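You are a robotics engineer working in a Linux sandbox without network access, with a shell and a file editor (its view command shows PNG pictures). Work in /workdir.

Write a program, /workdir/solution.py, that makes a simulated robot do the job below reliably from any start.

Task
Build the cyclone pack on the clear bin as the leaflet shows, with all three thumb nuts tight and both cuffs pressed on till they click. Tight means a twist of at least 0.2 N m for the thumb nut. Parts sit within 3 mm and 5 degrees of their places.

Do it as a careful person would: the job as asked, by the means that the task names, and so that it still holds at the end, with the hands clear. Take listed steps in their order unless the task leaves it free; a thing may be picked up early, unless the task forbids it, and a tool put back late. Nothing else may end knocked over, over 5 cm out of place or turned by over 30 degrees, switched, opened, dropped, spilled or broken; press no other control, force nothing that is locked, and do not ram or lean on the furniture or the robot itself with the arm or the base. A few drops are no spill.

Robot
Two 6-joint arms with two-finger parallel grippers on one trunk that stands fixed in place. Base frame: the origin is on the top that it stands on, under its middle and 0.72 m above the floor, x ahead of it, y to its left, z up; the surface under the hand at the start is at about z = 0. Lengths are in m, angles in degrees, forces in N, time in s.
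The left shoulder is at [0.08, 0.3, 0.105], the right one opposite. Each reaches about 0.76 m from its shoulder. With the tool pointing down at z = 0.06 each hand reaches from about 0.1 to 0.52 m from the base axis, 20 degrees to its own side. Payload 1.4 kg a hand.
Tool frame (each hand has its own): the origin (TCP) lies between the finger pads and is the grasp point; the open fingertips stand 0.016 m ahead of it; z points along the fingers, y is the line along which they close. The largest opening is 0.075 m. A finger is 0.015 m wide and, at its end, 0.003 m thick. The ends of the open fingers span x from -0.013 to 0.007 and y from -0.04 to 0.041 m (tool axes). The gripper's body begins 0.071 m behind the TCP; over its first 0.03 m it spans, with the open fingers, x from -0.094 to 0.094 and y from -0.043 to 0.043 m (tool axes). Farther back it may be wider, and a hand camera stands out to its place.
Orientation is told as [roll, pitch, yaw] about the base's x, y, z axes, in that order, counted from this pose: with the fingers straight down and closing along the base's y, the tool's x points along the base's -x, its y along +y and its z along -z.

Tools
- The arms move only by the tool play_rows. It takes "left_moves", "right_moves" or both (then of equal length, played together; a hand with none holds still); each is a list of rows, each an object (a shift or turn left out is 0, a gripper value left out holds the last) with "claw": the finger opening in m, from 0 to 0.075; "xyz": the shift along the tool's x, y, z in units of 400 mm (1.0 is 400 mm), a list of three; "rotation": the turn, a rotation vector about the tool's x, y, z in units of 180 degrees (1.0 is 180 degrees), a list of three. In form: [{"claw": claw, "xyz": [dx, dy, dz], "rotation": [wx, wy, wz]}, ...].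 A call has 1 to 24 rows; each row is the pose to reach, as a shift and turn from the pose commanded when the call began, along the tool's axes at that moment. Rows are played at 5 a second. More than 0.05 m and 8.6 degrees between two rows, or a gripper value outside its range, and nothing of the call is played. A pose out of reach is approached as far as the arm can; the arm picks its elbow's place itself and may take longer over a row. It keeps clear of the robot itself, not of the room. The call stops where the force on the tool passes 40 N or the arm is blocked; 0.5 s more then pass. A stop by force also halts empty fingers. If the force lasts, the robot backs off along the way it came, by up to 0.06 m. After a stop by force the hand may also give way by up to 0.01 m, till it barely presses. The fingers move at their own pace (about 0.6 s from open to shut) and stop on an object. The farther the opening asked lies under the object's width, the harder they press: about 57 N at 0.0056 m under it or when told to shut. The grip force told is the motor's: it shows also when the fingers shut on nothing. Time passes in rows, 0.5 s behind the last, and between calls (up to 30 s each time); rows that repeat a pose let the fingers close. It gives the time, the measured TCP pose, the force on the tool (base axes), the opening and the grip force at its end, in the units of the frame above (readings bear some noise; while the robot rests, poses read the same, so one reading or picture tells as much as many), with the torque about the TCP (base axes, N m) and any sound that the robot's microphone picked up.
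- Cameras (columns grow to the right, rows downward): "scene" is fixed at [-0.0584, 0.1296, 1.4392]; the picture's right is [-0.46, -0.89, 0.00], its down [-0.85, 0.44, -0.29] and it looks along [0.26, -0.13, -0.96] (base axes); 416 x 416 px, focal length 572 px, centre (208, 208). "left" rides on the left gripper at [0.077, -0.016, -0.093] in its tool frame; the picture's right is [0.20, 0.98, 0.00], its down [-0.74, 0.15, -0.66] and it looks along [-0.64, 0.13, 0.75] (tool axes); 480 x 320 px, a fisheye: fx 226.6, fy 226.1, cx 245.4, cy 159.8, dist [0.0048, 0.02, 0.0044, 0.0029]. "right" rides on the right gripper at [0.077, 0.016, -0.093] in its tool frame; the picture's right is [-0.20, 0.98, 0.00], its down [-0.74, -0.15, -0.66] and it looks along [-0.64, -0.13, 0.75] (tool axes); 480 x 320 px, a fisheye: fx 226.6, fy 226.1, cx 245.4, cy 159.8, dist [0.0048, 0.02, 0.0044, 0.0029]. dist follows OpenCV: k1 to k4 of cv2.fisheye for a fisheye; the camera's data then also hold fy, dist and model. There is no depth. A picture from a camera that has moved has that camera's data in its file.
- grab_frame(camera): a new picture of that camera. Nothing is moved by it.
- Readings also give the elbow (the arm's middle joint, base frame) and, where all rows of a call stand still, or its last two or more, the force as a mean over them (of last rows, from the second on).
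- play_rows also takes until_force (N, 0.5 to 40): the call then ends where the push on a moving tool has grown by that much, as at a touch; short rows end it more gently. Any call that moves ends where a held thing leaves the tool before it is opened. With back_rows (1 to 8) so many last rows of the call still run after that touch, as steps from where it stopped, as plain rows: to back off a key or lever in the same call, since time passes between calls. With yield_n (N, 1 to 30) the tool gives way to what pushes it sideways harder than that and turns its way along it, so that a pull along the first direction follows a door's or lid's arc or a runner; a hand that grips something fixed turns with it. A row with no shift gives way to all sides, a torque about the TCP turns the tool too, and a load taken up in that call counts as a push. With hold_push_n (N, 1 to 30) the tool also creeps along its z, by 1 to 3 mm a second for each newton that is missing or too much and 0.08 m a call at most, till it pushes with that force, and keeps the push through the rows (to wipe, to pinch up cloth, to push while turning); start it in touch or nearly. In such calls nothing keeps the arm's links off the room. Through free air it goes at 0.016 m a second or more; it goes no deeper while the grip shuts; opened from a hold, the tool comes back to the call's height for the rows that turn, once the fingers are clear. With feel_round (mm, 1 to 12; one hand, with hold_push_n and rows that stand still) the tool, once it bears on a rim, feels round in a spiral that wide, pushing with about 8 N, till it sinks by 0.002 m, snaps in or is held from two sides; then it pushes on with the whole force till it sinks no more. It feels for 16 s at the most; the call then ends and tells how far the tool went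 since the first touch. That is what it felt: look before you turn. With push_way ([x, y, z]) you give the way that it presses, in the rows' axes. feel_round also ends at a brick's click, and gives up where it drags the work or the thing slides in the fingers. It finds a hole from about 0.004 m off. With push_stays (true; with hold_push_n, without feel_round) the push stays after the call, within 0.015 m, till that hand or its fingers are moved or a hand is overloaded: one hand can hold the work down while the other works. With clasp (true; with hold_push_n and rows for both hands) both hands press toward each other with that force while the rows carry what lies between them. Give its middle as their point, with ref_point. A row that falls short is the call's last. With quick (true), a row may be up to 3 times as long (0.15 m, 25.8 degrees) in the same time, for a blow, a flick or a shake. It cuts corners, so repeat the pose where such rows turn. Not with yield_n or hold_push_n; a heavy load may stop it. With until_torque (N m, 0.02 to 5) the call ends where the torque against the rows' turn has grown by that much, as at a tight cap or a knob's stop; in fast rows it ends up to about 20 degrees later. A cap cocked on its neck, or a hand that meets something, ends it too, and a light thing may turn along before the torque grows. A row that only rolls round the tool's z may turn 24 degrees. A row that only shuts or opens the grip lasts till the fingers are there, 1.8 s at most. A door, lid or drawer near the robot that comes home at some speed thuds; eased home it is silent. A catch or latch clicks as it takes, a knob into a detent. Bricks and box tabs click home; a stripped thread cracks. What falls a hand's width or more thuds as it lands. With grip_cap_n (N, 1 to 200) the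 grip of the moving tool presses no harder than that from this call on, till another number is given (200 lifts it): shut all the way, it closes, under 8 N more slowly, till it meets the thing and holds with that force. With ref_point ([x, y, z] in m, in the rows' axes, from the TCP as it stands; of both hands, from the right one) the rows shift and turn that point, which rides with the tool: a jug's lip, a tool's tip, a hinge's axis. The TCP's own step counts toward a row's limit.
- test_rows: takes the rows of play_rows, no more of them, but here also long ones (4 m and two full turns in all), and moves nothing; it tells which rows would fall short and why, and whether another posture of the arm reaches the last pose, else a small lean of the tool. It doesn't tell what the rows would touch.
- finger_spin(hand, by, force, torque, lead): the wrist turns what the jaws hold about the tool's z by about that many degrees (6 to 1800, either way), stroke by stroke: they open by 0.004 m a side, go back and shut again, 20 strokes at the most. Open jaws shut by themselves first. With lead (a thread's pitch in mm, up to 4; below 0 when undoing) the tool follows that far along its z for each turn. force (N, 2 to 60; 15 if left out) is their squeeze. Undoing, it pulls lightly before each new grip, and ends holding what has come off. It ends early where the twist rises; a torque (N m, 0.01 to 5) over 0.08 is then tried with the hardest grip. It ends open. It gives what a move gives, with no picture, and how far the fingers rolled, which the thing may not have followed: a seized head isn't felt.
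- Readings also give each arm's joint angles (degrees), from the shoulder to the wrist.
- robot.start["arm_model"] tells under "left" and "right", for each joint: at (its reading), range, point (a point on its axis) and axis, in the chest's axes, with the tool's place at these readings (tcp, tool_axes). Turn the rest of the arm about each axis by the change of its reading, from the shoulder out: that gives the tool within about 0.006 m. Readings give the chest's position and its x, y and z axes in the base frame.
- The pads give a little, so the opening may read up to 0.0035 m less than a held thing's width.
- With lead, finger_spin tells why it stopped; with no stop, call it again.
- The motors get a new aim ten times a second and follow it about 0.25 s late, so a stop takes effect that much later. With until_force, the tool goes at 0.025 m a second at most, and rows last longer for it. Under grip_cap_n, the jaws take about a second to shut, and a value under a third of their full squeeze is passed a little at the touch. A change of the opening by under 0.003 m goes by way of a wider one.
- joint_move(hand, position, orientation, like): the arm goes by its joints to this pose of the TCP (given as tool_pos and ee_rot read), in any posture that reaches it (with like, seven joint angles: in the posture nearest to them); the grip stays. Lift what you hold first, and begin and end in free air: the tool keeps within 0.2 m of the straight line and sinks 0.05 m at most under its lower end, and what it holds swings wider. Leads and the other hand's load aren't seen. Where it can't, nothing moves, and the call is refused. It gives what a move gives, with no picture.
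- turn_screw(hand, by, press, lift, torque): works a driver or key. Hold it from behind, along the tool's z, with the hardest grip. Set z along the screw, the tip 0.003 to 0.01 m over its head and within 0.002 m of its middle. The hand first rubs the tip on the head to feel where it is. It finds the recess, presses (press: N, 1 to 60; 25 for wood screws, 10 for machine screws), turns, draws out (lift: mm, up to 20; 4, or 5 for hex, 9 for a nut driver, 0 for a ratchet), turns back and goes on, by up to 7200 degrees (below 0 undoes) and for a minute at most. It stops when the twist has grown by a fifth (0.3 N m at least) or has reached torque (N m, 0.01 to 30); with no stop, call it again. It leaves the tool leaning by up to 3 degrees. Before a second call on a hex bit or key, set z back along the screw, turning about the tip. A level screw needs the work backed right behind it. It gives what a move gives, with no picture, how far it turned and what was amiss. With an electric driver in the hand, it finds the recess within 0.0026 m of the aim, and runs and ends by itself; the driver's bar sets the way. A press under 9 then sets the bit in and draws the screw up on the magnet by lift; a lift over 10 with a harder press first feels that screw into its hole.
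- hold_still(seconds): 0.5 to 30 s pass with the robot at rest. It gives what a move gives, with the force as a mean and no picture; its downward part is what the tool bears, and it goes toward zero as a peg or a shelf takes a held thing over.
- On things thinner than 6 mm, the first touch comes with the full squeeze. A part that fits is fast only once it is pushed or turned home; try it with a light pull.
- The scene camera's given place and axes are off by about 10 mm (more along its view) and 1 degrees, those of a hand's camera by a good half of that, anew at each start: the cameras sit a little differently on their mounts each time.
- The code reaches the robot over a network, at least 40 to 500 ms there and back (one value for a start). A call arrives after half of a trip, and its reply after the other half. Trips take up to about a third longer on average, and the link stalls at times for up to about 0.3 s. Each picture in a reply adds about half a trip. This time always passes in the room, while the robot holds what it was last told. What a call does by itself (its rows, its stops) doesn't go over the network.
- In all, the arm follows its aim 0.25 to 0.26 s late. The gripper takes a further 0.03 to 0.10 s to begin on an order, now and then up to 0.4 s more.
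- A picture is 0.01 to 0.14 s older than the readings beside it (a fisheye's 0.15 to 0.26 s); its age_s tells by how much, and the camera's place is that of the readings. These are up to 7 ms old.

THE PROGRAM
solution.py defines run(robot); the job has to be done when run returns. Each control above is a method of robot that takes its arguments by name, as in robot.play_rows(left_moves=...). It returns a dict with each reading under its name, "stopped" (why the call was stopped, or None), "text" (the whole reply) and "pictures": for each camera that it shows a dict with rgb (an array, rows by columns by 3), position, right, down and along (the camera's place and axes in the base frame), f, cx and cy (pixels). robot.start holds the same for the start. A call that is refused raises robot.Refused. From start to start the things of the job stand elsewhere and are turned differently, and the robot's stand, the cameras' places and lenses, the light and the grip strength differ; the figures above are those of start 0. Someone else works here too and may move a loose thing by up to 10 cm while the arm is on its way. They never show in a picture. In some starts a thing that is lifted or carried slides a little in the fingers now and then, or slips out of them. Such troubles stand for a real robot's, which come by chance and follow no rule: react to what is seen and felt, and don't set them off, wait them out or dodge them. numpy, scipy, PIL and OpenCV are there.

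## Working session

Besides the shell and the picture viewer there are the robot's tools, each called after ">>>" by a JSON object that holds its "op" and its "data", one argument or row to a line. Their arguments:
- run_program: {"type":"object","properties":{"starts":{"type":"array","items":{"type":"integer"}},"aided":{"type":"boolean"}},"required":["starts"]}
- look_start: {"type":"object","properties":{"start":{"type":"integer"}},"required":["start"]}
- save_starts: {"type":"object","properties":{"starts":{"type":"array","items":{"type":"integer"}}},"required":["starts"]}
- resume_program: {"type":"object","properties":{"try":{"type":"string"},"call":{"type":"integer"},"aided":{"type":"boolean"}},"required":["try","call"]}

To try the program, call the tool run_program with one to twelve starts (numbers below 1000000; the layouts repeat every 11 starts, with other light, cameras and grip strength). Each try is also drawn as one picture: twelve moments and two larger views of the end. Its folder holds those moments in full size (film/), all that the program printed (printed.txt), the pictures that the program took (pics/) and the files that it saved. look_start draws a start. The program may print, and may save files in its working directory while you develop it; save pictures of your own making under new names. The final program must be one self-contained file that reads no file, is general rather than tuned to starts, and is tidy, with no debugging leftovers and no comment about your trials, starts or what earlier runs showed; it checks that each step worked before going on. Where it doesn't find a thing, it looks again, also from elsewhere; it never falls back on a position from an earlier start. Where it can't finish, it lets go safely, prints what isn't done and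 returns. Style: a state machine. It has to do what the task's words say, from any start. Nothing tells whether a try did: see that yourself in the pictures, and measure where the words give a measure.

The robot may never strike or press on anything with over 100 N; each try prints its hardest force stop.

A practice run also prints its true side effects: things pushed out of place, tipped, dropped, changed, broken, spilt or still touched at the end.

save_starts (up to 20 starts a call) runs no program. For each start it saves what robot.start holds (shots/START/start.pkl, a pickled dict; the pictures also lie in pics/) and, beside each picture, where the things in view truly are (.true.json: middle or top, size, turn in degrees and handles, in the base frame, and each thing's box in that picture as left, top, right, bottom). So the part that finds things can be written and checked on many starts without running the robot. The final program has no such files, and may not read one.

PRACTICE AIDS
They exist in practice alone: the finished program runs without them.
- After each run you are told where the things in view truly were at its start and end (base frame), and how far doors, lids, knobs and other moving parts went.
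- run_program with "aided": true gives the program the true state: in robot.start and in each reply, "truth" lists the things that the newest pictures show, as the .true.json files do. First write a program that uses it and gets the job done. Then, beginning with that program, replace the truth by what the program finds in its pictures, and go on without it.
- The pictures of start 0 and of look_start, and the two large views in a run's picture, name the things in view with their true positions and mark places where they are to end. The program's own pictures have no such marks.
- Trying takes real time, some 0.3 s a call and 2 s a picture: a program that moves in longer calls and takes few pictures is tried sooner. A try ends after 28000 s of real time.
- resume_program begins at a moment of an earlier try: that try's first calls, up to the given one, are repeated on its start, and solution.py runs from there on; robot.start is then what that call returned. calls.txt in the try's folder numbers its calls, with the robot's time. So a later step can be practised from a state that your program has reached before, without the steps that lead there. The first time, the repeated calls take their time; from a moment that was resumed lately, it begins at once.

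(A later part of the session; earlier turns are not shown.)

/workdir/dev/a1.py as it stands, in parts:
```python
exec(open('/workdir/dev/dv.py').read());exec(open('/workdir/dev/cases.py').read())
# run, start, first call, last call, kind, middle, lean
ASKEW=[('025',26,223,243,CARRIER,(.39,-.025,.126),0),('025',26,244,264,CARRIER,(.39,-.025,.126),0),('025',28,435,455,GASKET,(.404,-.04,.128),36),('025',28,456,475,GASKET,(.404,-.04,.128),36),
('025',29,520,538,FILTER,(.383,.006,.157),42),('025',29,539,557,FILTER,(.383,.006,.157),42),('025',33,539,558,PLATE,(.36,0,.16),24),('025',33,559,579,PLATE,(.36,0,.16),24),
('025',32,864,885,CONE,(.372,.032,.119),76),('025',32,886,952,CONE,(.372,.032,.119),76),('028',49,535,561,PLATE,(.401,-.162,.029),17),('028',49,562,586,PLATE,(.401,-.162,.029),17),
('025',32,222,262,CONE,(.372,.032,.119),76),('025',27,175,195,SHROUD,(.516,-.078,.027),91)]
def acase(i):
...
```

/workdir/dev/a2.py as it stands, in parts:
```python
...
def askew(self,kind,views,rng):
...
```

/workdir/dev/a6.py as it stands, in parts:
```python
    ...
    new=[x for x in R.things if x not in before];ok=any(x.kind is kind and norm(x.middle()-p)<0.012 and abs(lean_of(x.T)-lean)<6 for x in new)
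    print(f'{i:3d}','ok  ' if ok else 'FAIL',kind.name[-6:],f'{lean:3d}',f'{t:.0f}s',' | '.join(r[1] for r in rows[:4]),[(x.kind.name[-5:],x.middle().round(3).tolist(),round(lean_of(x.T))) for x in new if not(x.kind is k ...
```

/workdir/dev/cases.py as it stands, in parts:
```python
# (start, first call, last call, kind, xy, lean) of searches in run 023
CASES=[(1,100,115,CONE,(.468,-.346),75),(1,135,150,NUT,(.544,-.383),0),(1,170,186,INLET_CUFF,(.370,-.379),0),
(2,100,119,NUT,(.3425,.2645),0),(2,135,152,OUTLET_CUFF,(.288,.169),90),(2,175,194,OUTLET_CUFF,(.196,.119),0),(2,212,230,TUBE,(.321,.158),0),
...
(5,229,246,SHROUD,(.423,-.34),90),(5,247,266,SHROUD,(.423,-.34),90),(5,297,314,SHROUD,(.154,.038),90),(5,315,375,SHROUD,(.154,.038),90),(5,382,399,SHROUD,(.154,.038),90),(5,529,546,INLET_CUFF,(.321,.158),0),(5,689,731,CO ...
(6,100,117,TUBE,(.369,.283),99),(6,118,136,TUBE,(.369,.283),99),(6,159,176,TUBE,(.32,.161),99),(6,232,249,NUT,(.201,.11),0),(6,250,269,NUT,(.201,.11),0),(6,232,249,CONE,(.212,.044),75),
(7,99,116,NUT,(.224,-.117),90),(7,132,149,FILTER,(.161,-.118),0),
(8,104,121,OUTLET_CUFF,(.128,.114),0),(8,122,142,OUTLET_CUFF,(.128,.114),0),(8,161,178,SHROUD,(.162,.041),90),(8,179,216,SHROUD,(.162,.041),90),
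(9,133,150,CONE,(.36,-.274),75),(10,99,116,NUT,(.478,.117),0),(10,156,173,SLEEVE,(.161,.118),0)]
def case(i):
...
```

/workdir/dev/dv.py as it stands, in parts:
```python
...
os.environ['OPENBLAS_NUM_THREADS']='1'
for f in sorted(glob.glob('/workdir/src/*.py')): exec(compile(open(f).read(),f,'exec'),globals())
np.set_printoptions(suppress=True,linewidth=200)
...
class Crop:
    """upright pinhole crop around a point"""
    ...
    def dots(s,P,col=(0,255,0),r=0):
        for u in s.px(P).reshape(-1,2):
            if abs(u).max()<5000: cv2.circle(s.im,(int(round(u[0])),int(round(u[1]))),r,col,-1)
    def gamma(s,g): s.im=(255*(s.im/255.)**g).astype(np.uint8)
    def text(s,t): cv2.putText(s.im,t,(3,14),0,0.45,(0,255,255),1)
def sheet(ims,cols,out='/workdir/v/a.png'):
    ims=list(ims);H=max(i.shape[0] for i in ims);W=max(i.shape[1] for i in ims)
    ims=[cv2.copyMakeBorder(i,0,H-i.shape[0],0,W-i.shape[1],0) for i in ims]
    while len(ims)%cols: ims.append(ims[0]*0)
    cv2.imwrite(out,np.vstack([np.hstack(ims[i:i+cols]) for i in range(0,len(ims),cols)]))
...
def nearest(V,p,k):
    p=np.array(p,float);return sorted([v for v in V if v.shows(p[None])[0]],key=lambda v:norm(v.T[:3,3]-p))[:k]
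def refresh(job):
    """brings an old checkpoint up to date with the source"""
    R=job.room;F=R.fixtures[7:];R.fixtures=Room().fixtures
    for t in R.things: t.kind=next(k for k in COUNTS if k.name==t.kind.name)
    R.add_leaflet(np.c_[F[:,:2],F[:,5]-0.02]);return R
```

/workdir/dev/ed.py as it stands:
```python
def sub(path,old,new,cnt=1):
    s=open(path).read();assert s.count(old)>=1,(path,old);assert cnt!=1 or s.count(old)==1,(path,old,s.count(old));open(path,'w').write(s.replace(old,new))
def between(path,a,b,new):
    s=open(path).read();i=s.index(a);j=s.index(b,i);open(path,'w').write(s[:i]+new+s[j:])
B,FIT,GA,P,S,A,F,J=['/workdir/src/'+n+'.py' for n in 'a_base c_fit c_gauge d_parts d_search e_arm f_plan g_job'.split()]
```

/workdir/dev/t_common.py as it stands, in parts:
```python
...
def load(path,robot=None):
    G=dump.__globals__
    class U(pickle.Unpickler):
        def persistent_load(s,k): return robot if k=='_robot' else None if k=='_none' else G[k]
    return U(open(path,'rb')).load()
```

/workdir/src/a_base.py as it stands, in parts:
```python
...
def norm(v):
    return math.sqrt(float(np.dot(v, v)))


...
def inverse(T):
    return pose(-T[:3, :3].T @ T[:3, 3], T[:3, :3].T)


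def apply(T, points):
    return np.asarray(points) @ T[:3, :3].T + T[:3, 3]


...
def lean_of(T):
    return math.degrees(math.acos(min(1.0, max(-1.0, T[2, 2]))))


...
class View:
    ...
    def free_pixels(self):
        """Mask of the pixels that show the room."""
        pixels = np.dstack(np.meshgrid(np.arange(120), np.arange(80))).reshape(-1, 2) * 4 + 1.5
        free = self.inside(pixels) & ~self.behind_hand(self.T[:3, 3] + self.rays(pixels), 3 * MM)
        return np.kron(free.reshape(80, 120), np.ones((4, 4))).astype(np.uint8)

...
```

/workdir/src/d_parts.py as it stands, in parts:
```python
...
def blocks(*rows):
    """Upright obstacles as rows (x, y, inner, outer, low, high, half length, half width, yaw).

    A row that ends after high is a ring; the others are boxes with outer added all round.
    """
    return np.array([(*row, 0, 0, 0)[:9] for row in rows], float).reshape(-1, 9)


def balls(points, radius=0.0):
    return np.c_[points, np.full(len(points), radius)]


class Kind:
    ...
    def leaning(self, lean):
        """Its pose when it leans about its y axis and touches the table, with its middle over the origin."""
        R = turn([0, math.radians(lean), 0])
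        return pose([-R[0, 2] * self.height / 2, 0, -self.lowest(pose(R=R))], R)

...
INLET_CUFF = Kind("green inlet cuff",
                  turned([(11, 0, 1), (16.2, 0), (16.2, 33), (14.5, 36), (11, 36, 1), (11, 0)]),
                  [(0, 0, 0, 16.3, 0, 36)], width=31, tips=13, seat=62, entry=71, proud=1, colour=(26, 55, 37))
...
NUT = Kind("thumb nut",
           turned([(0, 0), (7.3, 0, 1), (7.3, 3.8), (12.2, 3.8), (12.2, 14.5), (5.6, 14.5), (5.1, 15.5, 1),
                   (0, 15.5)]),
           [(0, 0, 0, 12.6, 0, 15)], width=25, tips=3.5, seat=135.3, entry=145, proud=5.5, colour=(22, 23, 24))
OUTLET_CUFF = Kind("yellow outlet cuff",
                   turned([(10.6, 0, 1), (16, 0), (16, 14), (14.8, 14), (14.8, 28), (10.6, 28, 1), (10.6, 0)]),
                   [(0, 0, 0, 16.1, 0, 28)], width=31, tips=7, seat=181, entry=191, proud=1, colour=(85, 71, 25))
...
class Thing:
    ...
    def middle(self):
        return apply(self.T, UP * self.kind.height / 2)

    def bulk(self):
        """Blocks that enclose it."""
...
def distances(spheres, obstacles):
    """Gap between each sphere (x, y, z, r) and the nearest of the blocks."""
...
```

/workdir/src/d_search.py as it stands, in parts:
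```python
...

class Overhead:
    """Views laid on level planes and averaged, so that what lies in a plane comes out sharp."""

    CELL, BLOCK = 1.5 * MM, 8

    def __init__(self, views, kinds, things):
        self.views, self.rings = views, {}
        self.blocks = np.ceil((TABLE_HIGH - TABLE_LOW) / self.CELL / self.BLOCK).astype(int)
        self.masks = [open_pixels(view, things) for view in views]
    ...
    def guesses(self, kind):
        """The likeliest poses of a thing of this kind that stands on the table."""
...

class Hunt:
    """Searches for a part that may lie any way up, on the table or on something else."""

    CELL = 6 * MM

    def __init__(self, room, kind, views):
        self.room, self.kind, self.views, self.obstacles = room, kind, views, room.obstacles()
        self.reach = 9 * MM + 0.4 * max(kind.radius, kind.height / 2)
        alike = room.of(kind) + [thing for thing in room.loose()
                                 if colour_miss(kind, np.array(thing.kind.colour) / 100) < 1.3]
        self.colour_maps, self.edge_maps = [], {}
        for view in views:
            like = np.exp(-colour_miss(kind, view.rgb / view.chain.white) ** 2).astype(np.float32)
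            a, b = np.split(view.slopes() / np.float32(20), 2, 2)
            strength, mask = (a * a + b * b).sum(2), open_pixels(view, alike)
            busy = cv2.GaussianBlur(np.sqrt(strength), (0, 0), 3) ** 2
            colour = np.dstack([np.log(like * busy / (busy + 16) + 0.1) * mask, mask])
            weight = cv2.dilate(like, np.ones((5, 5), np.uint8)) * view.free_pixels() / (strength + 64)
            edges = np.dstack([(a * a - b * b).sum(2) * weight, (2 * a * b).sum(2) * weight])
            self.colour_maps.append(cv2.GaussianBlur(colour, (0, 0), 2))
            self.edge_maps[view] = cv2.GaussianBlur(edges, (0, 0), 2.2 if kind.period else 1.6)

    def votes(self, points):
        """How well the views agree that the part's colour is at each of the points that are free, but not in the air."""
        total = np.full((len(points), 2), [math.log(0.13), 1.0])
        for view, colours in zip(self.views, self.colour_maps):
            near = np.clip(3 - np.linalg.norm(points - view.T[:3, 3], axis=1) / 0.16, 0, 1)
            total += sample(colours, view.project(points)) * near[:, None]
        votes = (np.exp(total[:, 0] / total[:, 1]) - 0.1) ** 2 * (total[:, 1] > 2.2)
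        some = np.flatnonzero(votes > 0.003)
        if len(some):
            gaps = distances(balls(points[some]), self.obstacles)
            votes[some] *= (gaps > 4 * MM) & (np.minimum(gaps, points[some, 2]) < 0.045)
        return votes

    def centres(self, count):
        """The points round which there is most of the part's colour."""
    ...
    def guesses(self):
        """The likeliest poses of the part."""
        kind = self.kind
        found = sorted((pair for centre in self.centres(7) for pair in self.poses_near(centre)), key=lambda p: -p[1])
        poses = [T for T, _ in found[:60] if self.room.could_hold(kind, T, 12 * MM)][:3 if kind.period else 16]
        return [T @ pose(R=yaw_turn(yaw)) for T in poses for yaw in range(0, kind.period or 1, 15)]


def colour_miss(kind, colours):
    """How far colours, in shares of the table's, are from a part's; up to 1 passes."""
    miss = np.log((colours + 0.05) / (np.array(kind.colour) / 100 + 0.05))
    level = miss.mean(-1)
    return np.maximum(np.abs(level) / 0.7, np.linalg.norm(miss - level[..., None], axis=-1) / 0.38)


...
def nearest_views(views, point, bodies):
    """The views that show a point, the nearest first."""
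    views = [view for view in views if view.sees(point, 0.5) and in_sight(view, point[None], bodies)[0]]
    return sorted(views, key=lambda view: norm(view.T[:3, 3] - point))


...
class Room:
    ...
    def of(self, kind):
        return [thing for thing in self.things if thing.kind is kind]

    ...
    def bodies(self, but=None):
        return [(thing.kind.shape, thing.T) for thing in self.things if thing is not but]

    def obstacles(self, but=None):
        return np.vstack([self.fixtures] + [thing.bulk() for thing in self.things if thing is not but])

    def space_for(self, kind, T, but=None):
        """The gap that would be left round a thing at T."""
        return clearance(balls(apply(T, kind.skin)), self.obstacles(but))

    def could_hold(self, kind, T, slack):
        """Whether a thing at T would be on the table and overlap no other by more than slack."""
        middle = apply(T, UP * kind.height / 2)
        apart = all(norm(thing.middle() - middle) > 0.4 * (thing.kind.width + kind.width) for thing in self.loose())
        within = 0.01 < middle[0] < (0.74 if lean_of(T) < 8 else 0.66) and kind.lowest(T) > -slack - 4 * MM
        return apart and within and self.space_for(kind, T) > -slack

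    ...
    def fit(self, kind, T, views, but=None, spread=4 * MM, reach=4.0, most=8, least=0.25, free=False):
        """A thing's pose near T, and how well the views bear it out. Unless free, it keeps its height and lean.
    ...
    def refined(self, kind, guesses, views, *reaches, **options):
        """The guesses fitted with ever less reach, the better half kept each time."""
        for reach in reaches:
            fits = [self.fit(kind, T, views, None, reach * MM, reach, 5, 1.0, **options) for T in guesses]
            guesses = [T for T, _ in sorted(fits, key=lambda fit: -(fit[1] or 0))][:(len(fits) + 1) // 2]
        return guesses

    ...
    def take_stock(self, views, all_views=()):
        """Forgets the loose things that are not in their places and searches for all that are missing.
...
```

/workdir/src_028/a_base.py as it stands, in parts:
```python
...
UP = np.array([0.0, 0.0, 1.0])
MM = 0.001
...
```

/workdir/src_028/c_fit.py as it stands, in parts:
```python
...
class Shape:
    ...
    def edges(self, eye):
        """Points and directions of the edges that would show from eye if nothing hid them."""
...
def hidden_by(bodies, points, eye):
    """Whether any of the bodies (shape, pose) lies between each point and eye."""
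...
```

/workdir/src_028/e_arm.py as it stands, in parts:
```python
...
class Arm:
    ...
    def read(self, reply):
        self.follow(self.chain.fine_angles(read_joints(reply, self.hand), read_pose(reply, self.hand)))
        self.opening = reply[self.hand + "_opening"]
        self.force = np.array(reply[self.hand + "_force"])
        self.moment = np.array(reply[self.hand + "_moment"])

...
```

```bash
cd /workdir; cat > dev/a7.py <<'EOF'
src=open('/workdir/dev/dv.py').read().replace('/workdir/src/','/workdir/src_028/');exec(src);exec(open('/workdir/dev/cases.py').read())
for i in map(int,sys.argv[1:]):
    job,R,V,kind,xy,lean=case(i-100);p=np.r_[xy,kind.leaning(lean)[2,3]+kind.leaning(lean)[2,2]*kind.height/2];refresh(job)
    t=time.process_time();before=list(R.things);R.take_stock(V[-12:],True);t=time.process_time()-t
    new=[x for x in R.things if x not in before];ok=any(x.kind is kind and norm(x.middle()-p)<0.012 and abs(lean_of(x.T)-lean)<6 for x in new)
    print(f'{i:3d}','ok  ' if ok else 'FAIL',kind.name[-6:],f'{lean:3d}',f'{t:.0f}s',len(V),[(x.kind.name[-5:],x.middle().round(3).tolist(),round(lean_of(x.T))) for x in new if not(ok and x.kind is kind and norm(x.middle()-p)<0.012)] or '',flush=True)
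EOF
(python3 dev/a7.py $(seq 100 2 141) > /tmp/o1.txt 2>&1 &) ; timeout 560 python3 dev/a7.py $(seq 101 2 141) > /tmp/o2.txt 2>&1; sleep 5; sort /tmp/o1.txt /tmp/o2.txt
```

```text
100 ok   e cone  75 24s 6 
101 FAIL mb nut   0 37s 6 [(' cone', [0.469, -0.345, 0.01], 75), ('b nut', [0.545, -0.383, 0.008], 180)]
102 FAIL t cuff   0 50s 6 [(' cuff', [0.37, -0.378, 0.018], 180), (' cone', [0.468, -0.346, 0.01], 75), ('b nut', [0.545, -0.383, 0.008], 180)]
103 ok   mb nut   0 18s 6 
104 ok   t cuff  90 15s 6 
105 ok   t cuff   0 16s 6 
106 ok   t tube   0 17s 6 
107 ok   filter  90 10s 6 
108 ok   filter  90 13s 18 
109 ok   filter  90 31s 6 [(' cone', [0.161, 0.038, 0.022], 0)]
110 ok   e cone   0 33s 6 [('ilter', [0.198, 0.073, 0.021], 90)]
111 ok   mb nut   0 23s 6 
112 ok   sleeve  90 15s 6 
113 ok   sleeve   0 12s 6 
114 ok   mb nut  90 15s 6 
115 FAIL mb nut  90 14s 18 
116 ok   mb nut  90 19s 6 
117 FAIL mb nut  90 15s 18 
118 ok   mb nut 180 22s 6 
119 ok   t cuff   0 20s 6 
120 ok   shroud  90 19s 6 
121 ok   shroud  90 18s 6 
122 ok   shroud  90 30s 6 
123 FAIL shroud  90 30s 18 [('b nut', [0.331, -0.116, 0.008], 0)]
124 ok   shroud  90 33s 6 
125 ok   t cuff   0 54s 6 
126 ok   e cone   0 37s 12 [('b nut', [0.33, -0.115, 0.007], 0)]
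127 ok   t tube  99 18s 6 
128 ok   t tube  99 16s 6 
129 ok   t tube  99 22s 6 
130 FAIL mb nut   0 33s 6 [(' cone', [0.213, 0.042, 0.008], 75), ('b nut', [0.202, 0.109, 0.007], 180)]
131 FAIL mb nut   0 23s 6 [(' cone', [0.212, 0.043, 0.01], 75), ('b nut', [0.202, 0.109, 0.008], 180)]
132 ok   e cone  75 32s 6 [('b nut', [0.202, 0.109, 0.007], 180)]
133 ok   mb nut  90 15s 6 
134 ok   filter   0 19s 6 
135 FAIL t cuff   0 18s 6 [(' cuff', [0.125, 0.114, 0.015], 180)]
137 ok   shroud  90 34s 6 [('ilter', [0.112, 0.059, 0.016], 0)]
139 ok   e cone  75 11s 6 
141 ok   sleeve   0 18s 6 
```

```bash
cd /workdir; tail -n 5 /tmp/o1.txt; cat > dev/a8.py <<'EOF'
exec(open('/workdir/dev/a1.py').read())
ims=[]
for i in map(int,sys.argv[1:]):
    job,R,V,kind,p,lean=acase(i);N=nearest(V,p,6)
    row=[Crop(v,p,kind.radius*2,190) for v in N]
    for c in row: c.gamma(0.55);c.text(f'{i} {c.D:.2f}')
    ims+=[c.im for c in row]+[np.zeros((190,190,3),np.uint8)]*(6-len(row))
sheet(ims,6)
EOF
python3 dev/a8.py 101 102 130 131 135 118 103 && echo ok
```

```text
132 ok   e cone  75 32s 6 [('b nut', [0.202, 0.109, 0.007], 180)]
134 ok   filter   0 19s 6 
136 ok   t cuff   0 25s 6 [(' tube', [0.24, 0.139, 0.039], 0)]
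138 ok   shroud  90 23s 11 
140 ok   mb nut   0 20s 6 
ok
```

View /workdir/v/a.png

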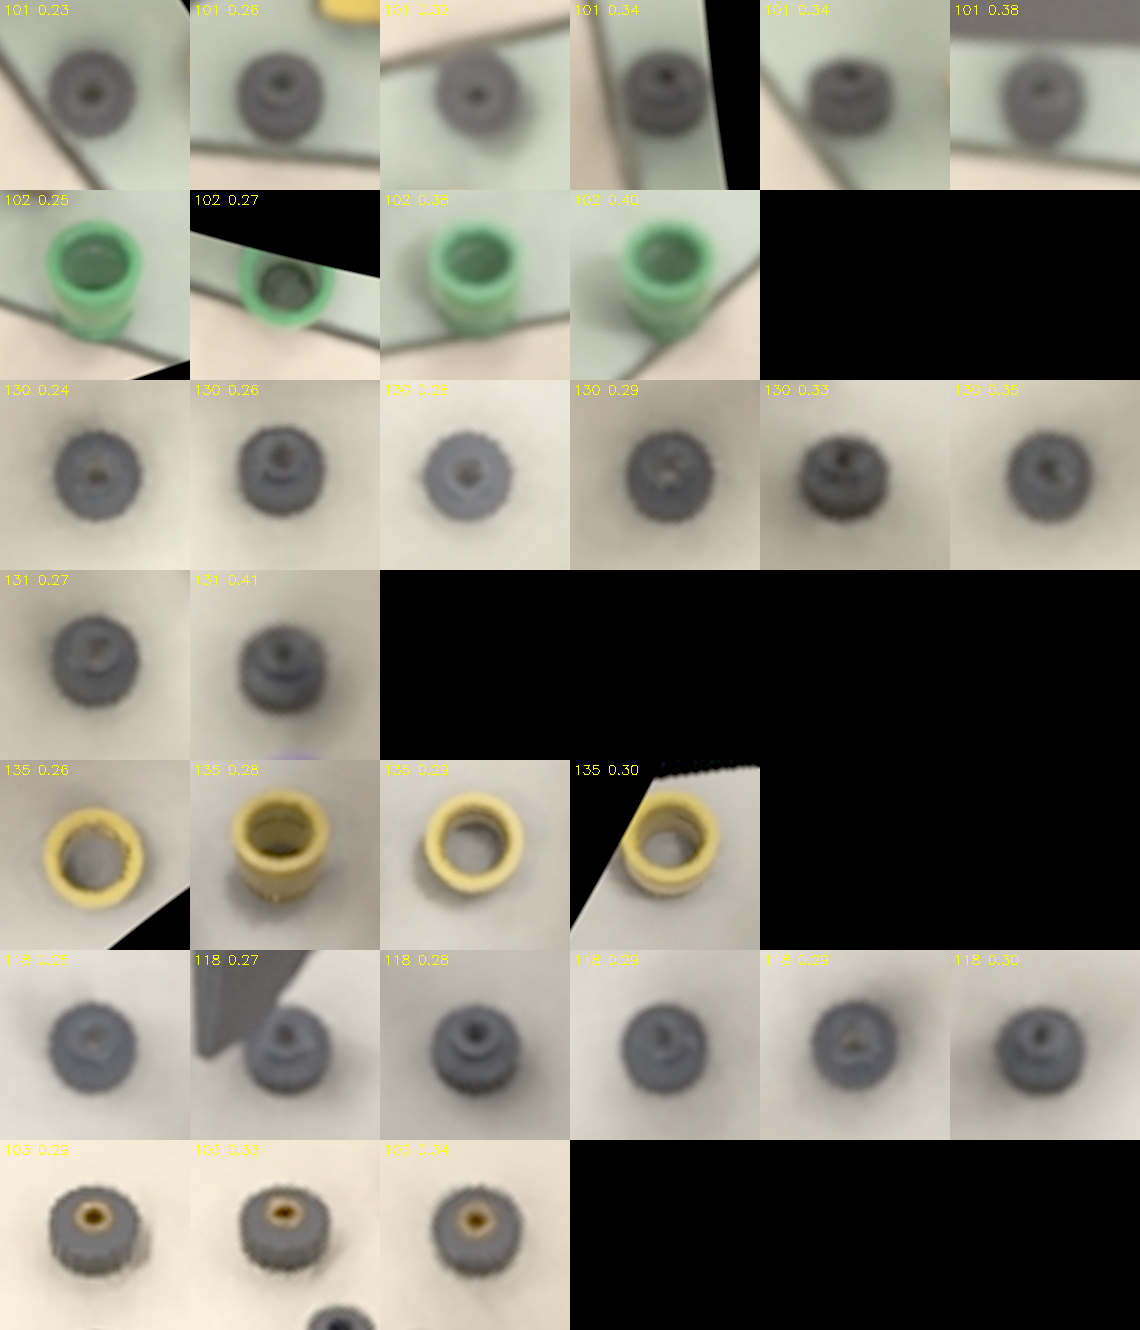

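```bash
cd /workdir; python3 - <<'EOF'
exec(open('/workdir/dev/ed.py').read())
C='/workdir/dev/cases.py'
sub(C,"(1,135,150,NUT,(.544,-.383),0),(1,170,186,INLET_CUFF,(.370,-.379),0)","(1,135,150,NUT,(.544,-.383),180),(1,170,186,INLET_CUFF,(.370,-.379),180)")
sub(C,"(6,232,249,NUT,(.201,.11),0),(6,250,269,NUT,(.201,.11),0)","(6,232,249,NUT,(.201,.11),180),(6,250,269,NUT,(.201,.11),180)")
sub(C,"(8,104,121,OUTLET_CUFF,(.128,.114),0),(8,122,142,OUTLET_CUFF,(.128,.114),0)","(8,104,121,OUTLET_CUFF,(.128,.114),180),(8,122,142,OUTLET_CUFF,(.128,.114),180)")
sub(S,'''            gaps = distances(balls(points[some]), self.obstacles)
            votes[some] *= (gaps > 4 * MM) & (np.minimum(gaps, points[some, 2]) < 0.045)
''','''            spheres = balls(points[some])
            borne = np.minimum(distances(spheres, self.room.supports()), points[some, 2]) < 0.045
            votes[some] *= borne & (distances(spheres, self.obstacles) > 4 * MM)
''')
sub(S,'''    def obstacles(self, but=None):
        return np.vstack([self.fixtures] + [thing.bulk() for thing in self.things if thing is not but])
''','''    def supports(self, but=None):
        return np.vstack([blocks()] + [thing.bulk() for thing in self.things if thing is not but])

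    def obstacles(self, but=None):
        return np.vstack([self.fixtures, self.supports(but)])
''')
EOF
cat > dev/a9.py <<'EOF'
exec(open('/workdir/dev/a1.py').read())
for i in map(int,sys.argv[1:]):
    job,R,V,kind,p,lean=acase(i)
    if i<100: p=apply(pickle.load(open('dev/askew.pkl','rb'))[ASKEW[i][:2]],UP*kind.height/2)
    if i>=100 or ASKEW[i][0]=='025': refresh(job)
    V=V[-18:];t=time.process_time();H=Hunt(R,kind,V);C=list(H.centres(10))
    print(i,kind.name[-6:],len(V),len(nearest_views(V,p,R.bodies())),f'{time.process_time()-t:.0f}s','vote',H.votes(p[None]).round(3),[(round(norm(c-p)*1e3),*(c*100).round().astype(int).tolist()) for c in C])
EOF
python3 dev/a9.py 8 9 12 4 5 11 133 108
```

```text
8 e cone 6 4 2s vote [0.055] [(7, 37, 4, 12), (21, 35, 2, 13), (45, 33, 2, 14), (58, 31, 2, 12), (67, 32, 0, 15), (54, 41, 6, 10), (74, 34, -4, 14), (78, 29, 2, 13), (71, 31, -1, 12), (59, 35, -2, 15)]
9 e cone 18 5 5s vote [0.075] [(9, 37, 2, 13), (15, 38, 4, 12), (258, 61, 5, 4), (248, 59, -5, 4), (72, 40, -1, 7), (262, 57, 17, 2), (29, 35, 2, 14), (43, 38, 4, 8), (262, 58, 15, 1), (90, 37, 4, 3)]
12 e cone 13 6 4s vote [0.3] [(20, 35, 2, 12), (236, 58, -5, 4), (220, 56, -5, 6), (256, 59, -5, 3), (258, 59, -8, 4), (2, 37, 3, 12), (35, 34, 2, 14), (203, 55, -5, 8), (276, 61, -7, 3), (258, 61, 6, 4)]
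4 filter 6 1 2s vote [0.] [(167, 31, -7, 2), (91, 44, 3, 9), (154, 44, -5, 2), (193, 32, -12, 2), (112, 44, 4, 7), (159, 43, -7, 2), (29, 40, -2, 15), (115, 31, -4, 8), (156, 31, -8, 4), (140, 44, 2, 3)]
5 filter 6 2 3s vote [0.] [(147, 44, -4, 3), (125, 44, -3, 5), (135, 41, 1, 2), (141, 44, -6, 4), (146, 44, -1, 2), (119, 43, -5, 6), (104, 41, -6, 8), (159, 43, -7, 2), (109, 45, -2, 7), (19, 40, 1, 16)]
11  plate 6 1 3s vote [0.] [(83, 34, -10, 5), (131, 32, -6, 7), (65, 39, -10, 4), (118, 36, -5, 5), (52, 34, -14, 4), (113, 30, -11, 7), (172, 30, -4, 11), (107, 36, -8, 9), (123, 30, -8, 3), (132, 32, -9, 11)]
133 mb nut 6 6 2s vote [0.111] [(200, 8, -26, 3), (172, 31, 3, 5), (117, 31, -4, 3), (107, 30, -5, 4), (209, 7, -25, 3), (130, 34, -7, 3), (183, 31, 4, 4), (116, 32, -6, 3), (109, 29, -4, 5), (203, 8, -26, 1)]
108 filter 18 6 7s vote [0.155] [(172, 35, 1, 8), (179, 37, 4, 7), (186, 37, 2, 6), (201, 38, 0, 5), (167, 35, 3, 8), (206, 40, 2, 5), (183, 36, -1, 6), (13, 19, 7, 2), (173, 37, 4, 5), (86, 28, 4, 4)]
```

```bash
cd /workdir; cat > dev/a9.py <<'EOF'
exec(open('/workdir/dev/a1.py').read())
for i in map(int,sys.argv[1:]):
    job,R,V,kind,p,lean=acase(i);TT=pickle.load(open('dev/askew.pkl','rb'))[ASKEW[i][:2]];p=apply(TT,UP*kind.height/2)
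    if ASKEW[i][0]=='025': refresh(job)
    V=V[-18:];t=time.process_time();H=Hunt(R,kind,V);G=H.guesses()
    def d(T): return f'd{norm(apply(T,UP*kind.height/2)-p)*1e3:.0f} a{math.degrees(math.acos(min(1,T[:3,2]@TT[:3,2]))):.0f}'
    print(i,kind.name[-6:],len(V),len(nearest_views(V,p,R.bodies())),f'{time.process_time()-t:.0f}s',[d(T) for T in G[:16]])
    T,q=R.fit(kind,TT,V,None,3*MM,3,least=0,free=True);print('  truth fit',d(T),q,'space',R.space_for(kind,T),R.could_hold(kind,T,10*MM),[R.fit(kind,TT,V,None,3*MM,3,least=l,free=True)[1] is not None for l in (0.5,1,1.5,2)])
    A=R.refined(kind,G,V,6,4,free=True);print('  ',[(d(T),q and round(q,2),R.could_hold(kind,T,10*MM)) for T,q in [R.fit(kind,T,V,None,3*MM,3,least=0,free=True) for T in A]])
EOF
python3 dev/a9.py 8 9 12 1 3 7; grep -n "def fit6" -A12 dev/a2.py
```

```text
8 e cone 6 4 7s ['d51 a165', 'd49 a158', 'd31 a140', 'd32 a140', 'd51 a144', 'd49 a66', 'd75 a133', 'd66 a124', 'd61 a159', 'd72 a142', 'd69 a127', 'd8 a15', 'd24 a132', 'd63 a108', 'd52 a72', 'd49 a56']
  truth fit d4 a2 0.3765813016279444 space -0.0015069193637267941 True [True, True, True, True]
   [('d51 a159', np.float64(0.48), np.True_), ('d44 a140', np.float64(0.44), np.True_), ('d48 a141', np.float64(0.37), np.True_), ('d48 a157', np.float64(0.39), np.True_)]
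9 e cone 18 5 9s ['d38 a86', 'd40 a108', 'd42 a105', 'd39 a78', 'd256 a66', 'd258 a48', 'd251 a60', 'd252 a59', 'd36 a90', 'd250 a79', 'd258 a40', 'd250 a85', 'd44 a101', 'd252 a79', 'd32 a52', 'd254 a59']
  truth fit d0 a0 0.4561754921061603 space -0.0021138711611048827 True [True, True, True, True]
   [('d40 a104', np.float64(0.3), np.True_), ('d36 a82', np.float64(0.29), np.True_), ('d248 a73', np.float64(0.3), np.True_), ('d251 a58', np.float64(0.28), np.True_)]
12 e cone 13 6 8s ['d262 a66', 'd255 a85', 'd251 a66', 'd259 a79', 'd251 a85', 'd265 a59', 'd232 a114', 'd229 a114', 'd264 a48', 'd257 a79', 'd257 a60', 'd252 a48', 'd252 a79', 'd249 a79', 'd252 a60', 'd236 a101']
  truth fit d1 a5 0.10626616924344884 space -0.00035895514932093864 True [True, True, True, True]
   [('d221 a118', np.float64(0.29), np.True_), ('d222 a118', np.float64(0.29), np.True_), ('d262 a77', np.float64(0.24), np.True_), ('d228 a88', np.float64(0.27), np.True_)]
1 arrier 6 2 6s ['d23 a30', 'd23 a30', 'd23 a30', 'd23 a30', 'd23 a30', 'd23 a30', 'd23 a30', 'd23 a30', 'd15 a0', 'd15 a0', 'd15 a0', 'd15 a0', 'd15 a0', 'd15 a0', 'd15 a0', 'd15 a0']
  truth fit d2 a4 0.14336287329622632 space -0.002044537309921976 True [True, True, True, False]
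   [('d6 a0', np.float64(0.5), np.True_), ('d6 a0', np.float64(0.51), np.True_), ('d6 a0', np.float64(0.5), np.True_), ('d7 a1', np.float64(0.34), np.True_), ('d7 a1', np.float64(0.35), np.True_), ('d7 a1', np.float64(0.2), np.True_)]
3 gasket 6 4 6s ['d2 a5', 'd2 a5', 'd2 a5', 'd2 a5', 'd2 a5', 'd2 a5', 'd2 a5', 'd2 a5', 'd3 a8', 'd3 a8', 'd3 a8', 'd3 a8', 'd3 a8', 'd3 a8', 'd3 a8', 'd3 a8']
  truth fit d1 a0 0.39488440875756553 space -0.0007393372334070412 True [True, True, True, False]
   [('d1 a0', np.float64(0.39), np.True_), ('d1 a0', np.float64(0.39), np.True_), ('d1 a1', np.float64(0.34), np.True_), ('d1 a1', np.float64(0.34), np.True_), ('d2 a6', np.float64(0.28), np.True_), ('d1 a1', np.float64(0.26), np.True_)]
7  plate 6 2 6s ['d16 a11', 'd16 a11', 'd16 a11', 'd16 a11', 'd16 a11', 'd16 a11', 'd16 a11', 'd16 a11', 'd8 a21', 'd8 a21', 'd8 a21', 'd8 a21', 'd8 a21', 'd8 a21', 'd8 a21', 'd8 a21']
  truth fit d1 a3 0.09045132304506866 space -0.0044681042109216695 True [True, True, False, False]
   [('d11 a15', np.float64(0.51), np.True_), ('d11 a15', np.float64(0.38), np.True_), ('d11 a15', np.float64(0.38), np.True_), ('d11 a15', np.float64(0.33), np.True_), ('d11 a15', np.float64(0.32), np.True_), ('d11 a15', np.float64(0.31), np.True_)]
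44:def fit6(R,kind,T,views,reach,most=5):
45-    middle,others=apply(T,UP*kind.height/2),R.bodies()
46-    views=[view for view in views if view.sees(middle,0.5) and in_sight(view,middle[None],others)[0]]
47-    views=sorted(views,key=lambda view:norm(view.T[:3,3]-middle))[:most]
48-    f=fit_shapes([(kind.shape,T)],views,[reach*MM]*3+[0.2,0.2,0.2*bool(kind.period)],pose(middle,T[:3,:3]),others,reach)
49-    return f.T@T,f.quality*(f.count>=len(kind.shape.edges(np.array([0.2,0,0.3]))[0])),f.count
50-if __name__=='__main__':
51-  ims=[]
52-  for i in map(int,sys.argv[1:]):
53-    job,R,V,kind,p,lean=acase(i);t=time.process_time();G=askew(R,kind,V,np.random.default_rng(0));t1=time.process_time()
54-    def d(T): return f'd{norm(apply(T,UP*kind.height/2)-p)*1e3:.0f} l{lean_of(T):.0f}'
55-    print(i,kind.name[-7:],lean,len(V),'views',len(G),f'{t1-t:.0f}s',' | '.join(f'{d(T)} {s:.2f}' for T,s in G[:5]))
56-    starts=[T@pose(R=yaw_turn(y)) for T,_ in G[:4 if kind.period else 20] for y in range(0,kind.period or 1,20)]
```

```bash
cd /workdir; cat > dev/a10.py <<'EOF'
exec(open('/workdir/dev/a1.py').read());ims=[]
for i in map(int,sys.argv[1:]):
    job,R,V,kind,p,lean=acase(i);TT=pickle.load(open('dev/askew.pkl','rb'))[ASKEW[i][:2]];p=apply(TT,UP*kind.height/2)
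    if ASKEW[i][0]=='025': refresh(job)
    V=V[-18:];H=Hunt(R,kind,V);G=H.guesses();A=R.refined(kind,G,V,6,4,free=True)
    print([(t.fitted,t.middle().round(3).tolist()) for t in R.of(kind)],apply(A[0],UP*kind.height/2))
    for v in nearest_views(V,p,R.bodies())[:4]:
        C=Crop(v,p,0.085,300);C.gamma(0.7)
        for T,col in [(A[0],(0,255,0))]+[(t.T,(0,200,255)) for t in R.of(kind)]:
            q,_=kind.shape.edges(apply(inverse(T),v.T[:3,3]));q=apply(T,q);C.dots(q[~hidden_by([(kind.shape,T)]+R.bodies(),q,v.T[:3,3])],col)
        ims.append(C.im)
sheet(ims,4)
EOF
python3 dev/a10.py 8 9
```

```text
[(True, [0.335, -0.021, 0.101]), (True, [0.401, 0.017, 0.101]), (True, [0.368, -0.04, 0.101]), (True, [0.335, 0.018, 0.101]), (False, [0.121, -0.216, 0.021])] [0.31918028 0.01257374 0.12445067]
[(True, [0.335, -0.021, 0.101]), (True, [0.401, 0.017, 0.101]), (True, [0.368, -0.04, 0.101]), (True, [0.335, 0.018, 0.101]), (False, [0.121, -0.216, 0.021])] [0.33456333 0.01734729 0.13324665]
```

View /workdir/v/a.png

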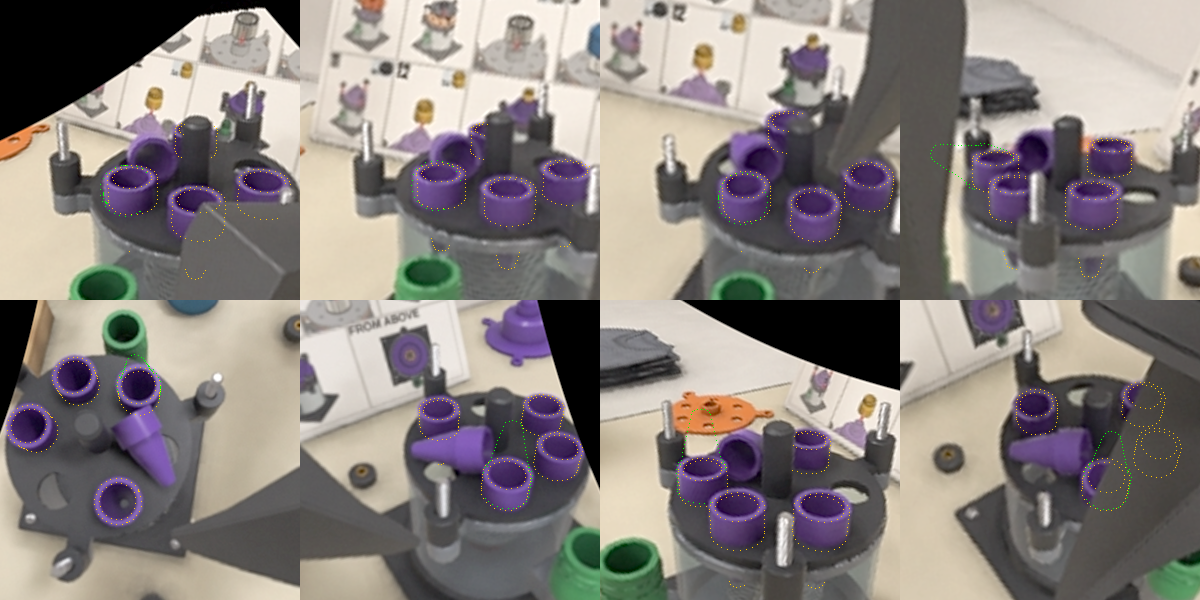

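```bash
cd /workdir; python3 - <<'EOF'
exec(open('/workdir/dev/ed.py').read())
old=open('/workdir/src_028/d_search.py').read()
new=open(S).read()
# the table stage as it was
a=old.index('class Overhead:');b=old.index('def colour_miss')
c=new.index('class Overhead:');d=new.index('class Hunt:')
new=new[:c]+old[a:b]+new[d:]
open(S,'w').write(new)
sub(S,'''            weight = cv2.dilate(like, np.ones((5, 5), np.uint8)) * view.free_pixels() / (strength + 64)''','''            weight = cv2.dilate(like * mask, np.ones((5, 5), np.uint8)) * view.free_pixels() / (strength + 64)''')
EOF
sed -n '/^class Overhead/,/^class Hunt/p' src/d_search.py | tail -32; sed -n '/def take_stock/,$p' src_028/d_search.py; python3 dev/a9.py 8 9
```

```text
    def peaks(self, score):
        """The cells and points of the table where score is highest."""
        cells = np.argwhere(score == cv2.dilate(score, np.ones((11, 11), np.uint8)))
        cells = cells[np.argsort(-score[tuple(cells.T)])[:40]]
        return [(tuple(cell), [*(TABLE_LOW + cell * self.CELL), 0]) for cell in cells]

    def patches(self, kind):
        """Spots where the table shows most of a part's colour, shadows left aside."""
        def likeness(colours):
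            light = np.log(colours.mean(2) + 0.15)
            busy = cv2.GaussianBlur(np.hypot(cv2.Scharr(light, -1, 1, 0), cv2.Scharr(light, -1, 0, 1)), (0, 0), 2) ** 2
            return np.exp(-colour_miss(kind, colours) ** 2) * busy / (busy + 0.4)

        like = self.picture(kind.width / 2, likeness, [0], 0.04)[..., 0]
        return [pose(point) for _, point in self.peaks(cv2.GaussianBlur(like, (0, 0), 0.35 * kind.width / self.CELL))]

    def guesses(self, kind):
        """The likeliest poses of a thing of this kind that stands on the table."""
        circles = kind.shape.circles
        weights = np.sqrt(circles[:, 2]) / np.sqrt(circles[:, 2]).sum()
        maps = [self.rings[self.key(r, z)] * np.float32(weight) for (_, _, r, z), weight in zip(circles, weights)]
        best, yaws = np.full(maps[0].shape, -1.0, np.float32), np.zeros(maps[0].shape)
        for yaw in range(0, kind.period, 2) if kind.period else [0]:
            shifts = np.round(-circles[:, :3] @ yaw_turn(yaw)[:2].T / self.CELL).astype(int)
            score = sum(np.roll(one, shift, (0, 1)) for one, shift in zip(maps, shifts))
            yaws[score > best] = yaw
            best = np.maximum(best, score)
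        return [pose(point, yaw_turn(yaws[cell])) for cell, point in self.peaks(best)]


class Hunt:
    def take_stock(self, views, fallen_too=False):
        """Forgets the loose things that are not in their places and searches for all that are missing."""
        for thing in self.loose():
            quality = self.fit(thing.kind, thing.T, views, thing, MM)[1]
            if quality is not None and quality < 0.22:
                self.things.remove(thing)
        kinds = sorted(self.missing(), key=lambda kind: -kind.radius)
        overhead = Overhead(views, kinds, self.things)
        standing = [overhead.guesses(kind) for kind in kinds]
        overhead.rings.clear()
        for kind, guesses in zip(kinds, standing):
            wanted = COUNTS[kind] - len(self.of(kind))
            guesses = [T for T in guesses if self.could_hold(kind, T, 4 * MM)][:wanted + 4]
            if fallen_too and not kind.period:
                guesses += self.fallen_guesses(kind, overhead.patches(kind), wanted + 3, views)
            self.adopt(kind, guesses, views)
        for view in views:
            view.gradient = None

    def fallen_guesses(self, kind, patches, count, views):
        """The likeliest poses of a part that lies on its side or its head in one of the patches."""
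        def refined(starts, *reaches):
            for reach in reaches:
                fits = [self.fit(kind, T, views, None, reach * MM, reach, 4) for T in starts]
                starts = [T for T, _ in sorted(fits, key=lambda fit: -(fit[1] or 0))]
            return starts

        gaps = distances(balls([T[:3, 3] + UP * kind.width / 2 for T in patches]), self.obstacles())
        rests = [pose(R=yaw_turn(yaw)) @ kind.leaning(kind.lying) for yaw in range(0, 360, 20)]
        guesses = []
        for patch in [T for T, space in zip(patches, gaps) if space > 0.25 * kind.width][:count]:
            best = refined([patch @ rest for rest in rests], 9, 6)[:4]
            slid = [shifted(T, T[:3, 2] * [1, 1, 0] * share * kind.height) for T in best for share in (-0.2, 0.2)]
            guesses += refined(best + slid, 6)[:4]
            if kind not in (SHROUD, FILTER, SLEEVE):
                guesses += refined([patch @ kind.leaning(180)], 7)
        return guesses

    def adopt(self, kind, guesses, views):
        """Takes the guesses that the views bear out for things; in doubt a thing is not upside down."""
        fits = [self.fit(kind, T, views, least=1.0) for T in guesses]
        for T, quality in sorted(fits, key=lambda fit: 0.015 * (lean_of(fit[0]) > 172) - (fit[1] or 0)):
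            if (quality or 0) > 0.3 and kind in self.missing() and self.could_hold(kind, T, 3 * MM):
                self.things.append(Thing(kind, T))
8 e cone 6 4 5s ['d31 a140', 'd32 a140', 'd8 a15', 'd24 a132', 'd34 a159', 'd6 a21', 'd13 a38', 'd9 a22', 'd9 a15', 'd14 a140', 'd31 a159', 'd9 a165', 'd51 a144', 'd51 a165', 'd12 a165', 'd54 a155']
  truth fit d4 a2 0.3765813016279444 space -0.0015069193637267941 True [True, True, True, True]
   [('d12 a170', np.float64(0.38), np.True_), ('d48 a141', np.float64(0.37), np.True_), ('d7 a22', np.float64(0.36), np.True_), ('d36 a144', np.float64(0.35), np.True_)]
9 e cone 18 5 9s ['d256 a66', 'd258 a48', 'd251 a60', 'd252 a59', 'd250 a79', 'd258 a40', 'd250 a85', 'd252 a79', 'd254 a59', 'd252 a36', 'd4 a5', 'd248 a56', 'd256 a22', 'd249 a97', 'd235 a101', 'd234 a101']
  truth fit d0 a0 0.4561754921061603 space -0.0021138711611048827 True [True, True, True, True]
   [('d0 a0', np.float64(0.45), np.True_), ('d248 a73', np.float64(0.3), np.True_), ('d251 a58', np.float64(0.28), np.True_), ('d236 a118', np.float64(0.27), np.True_)]
```

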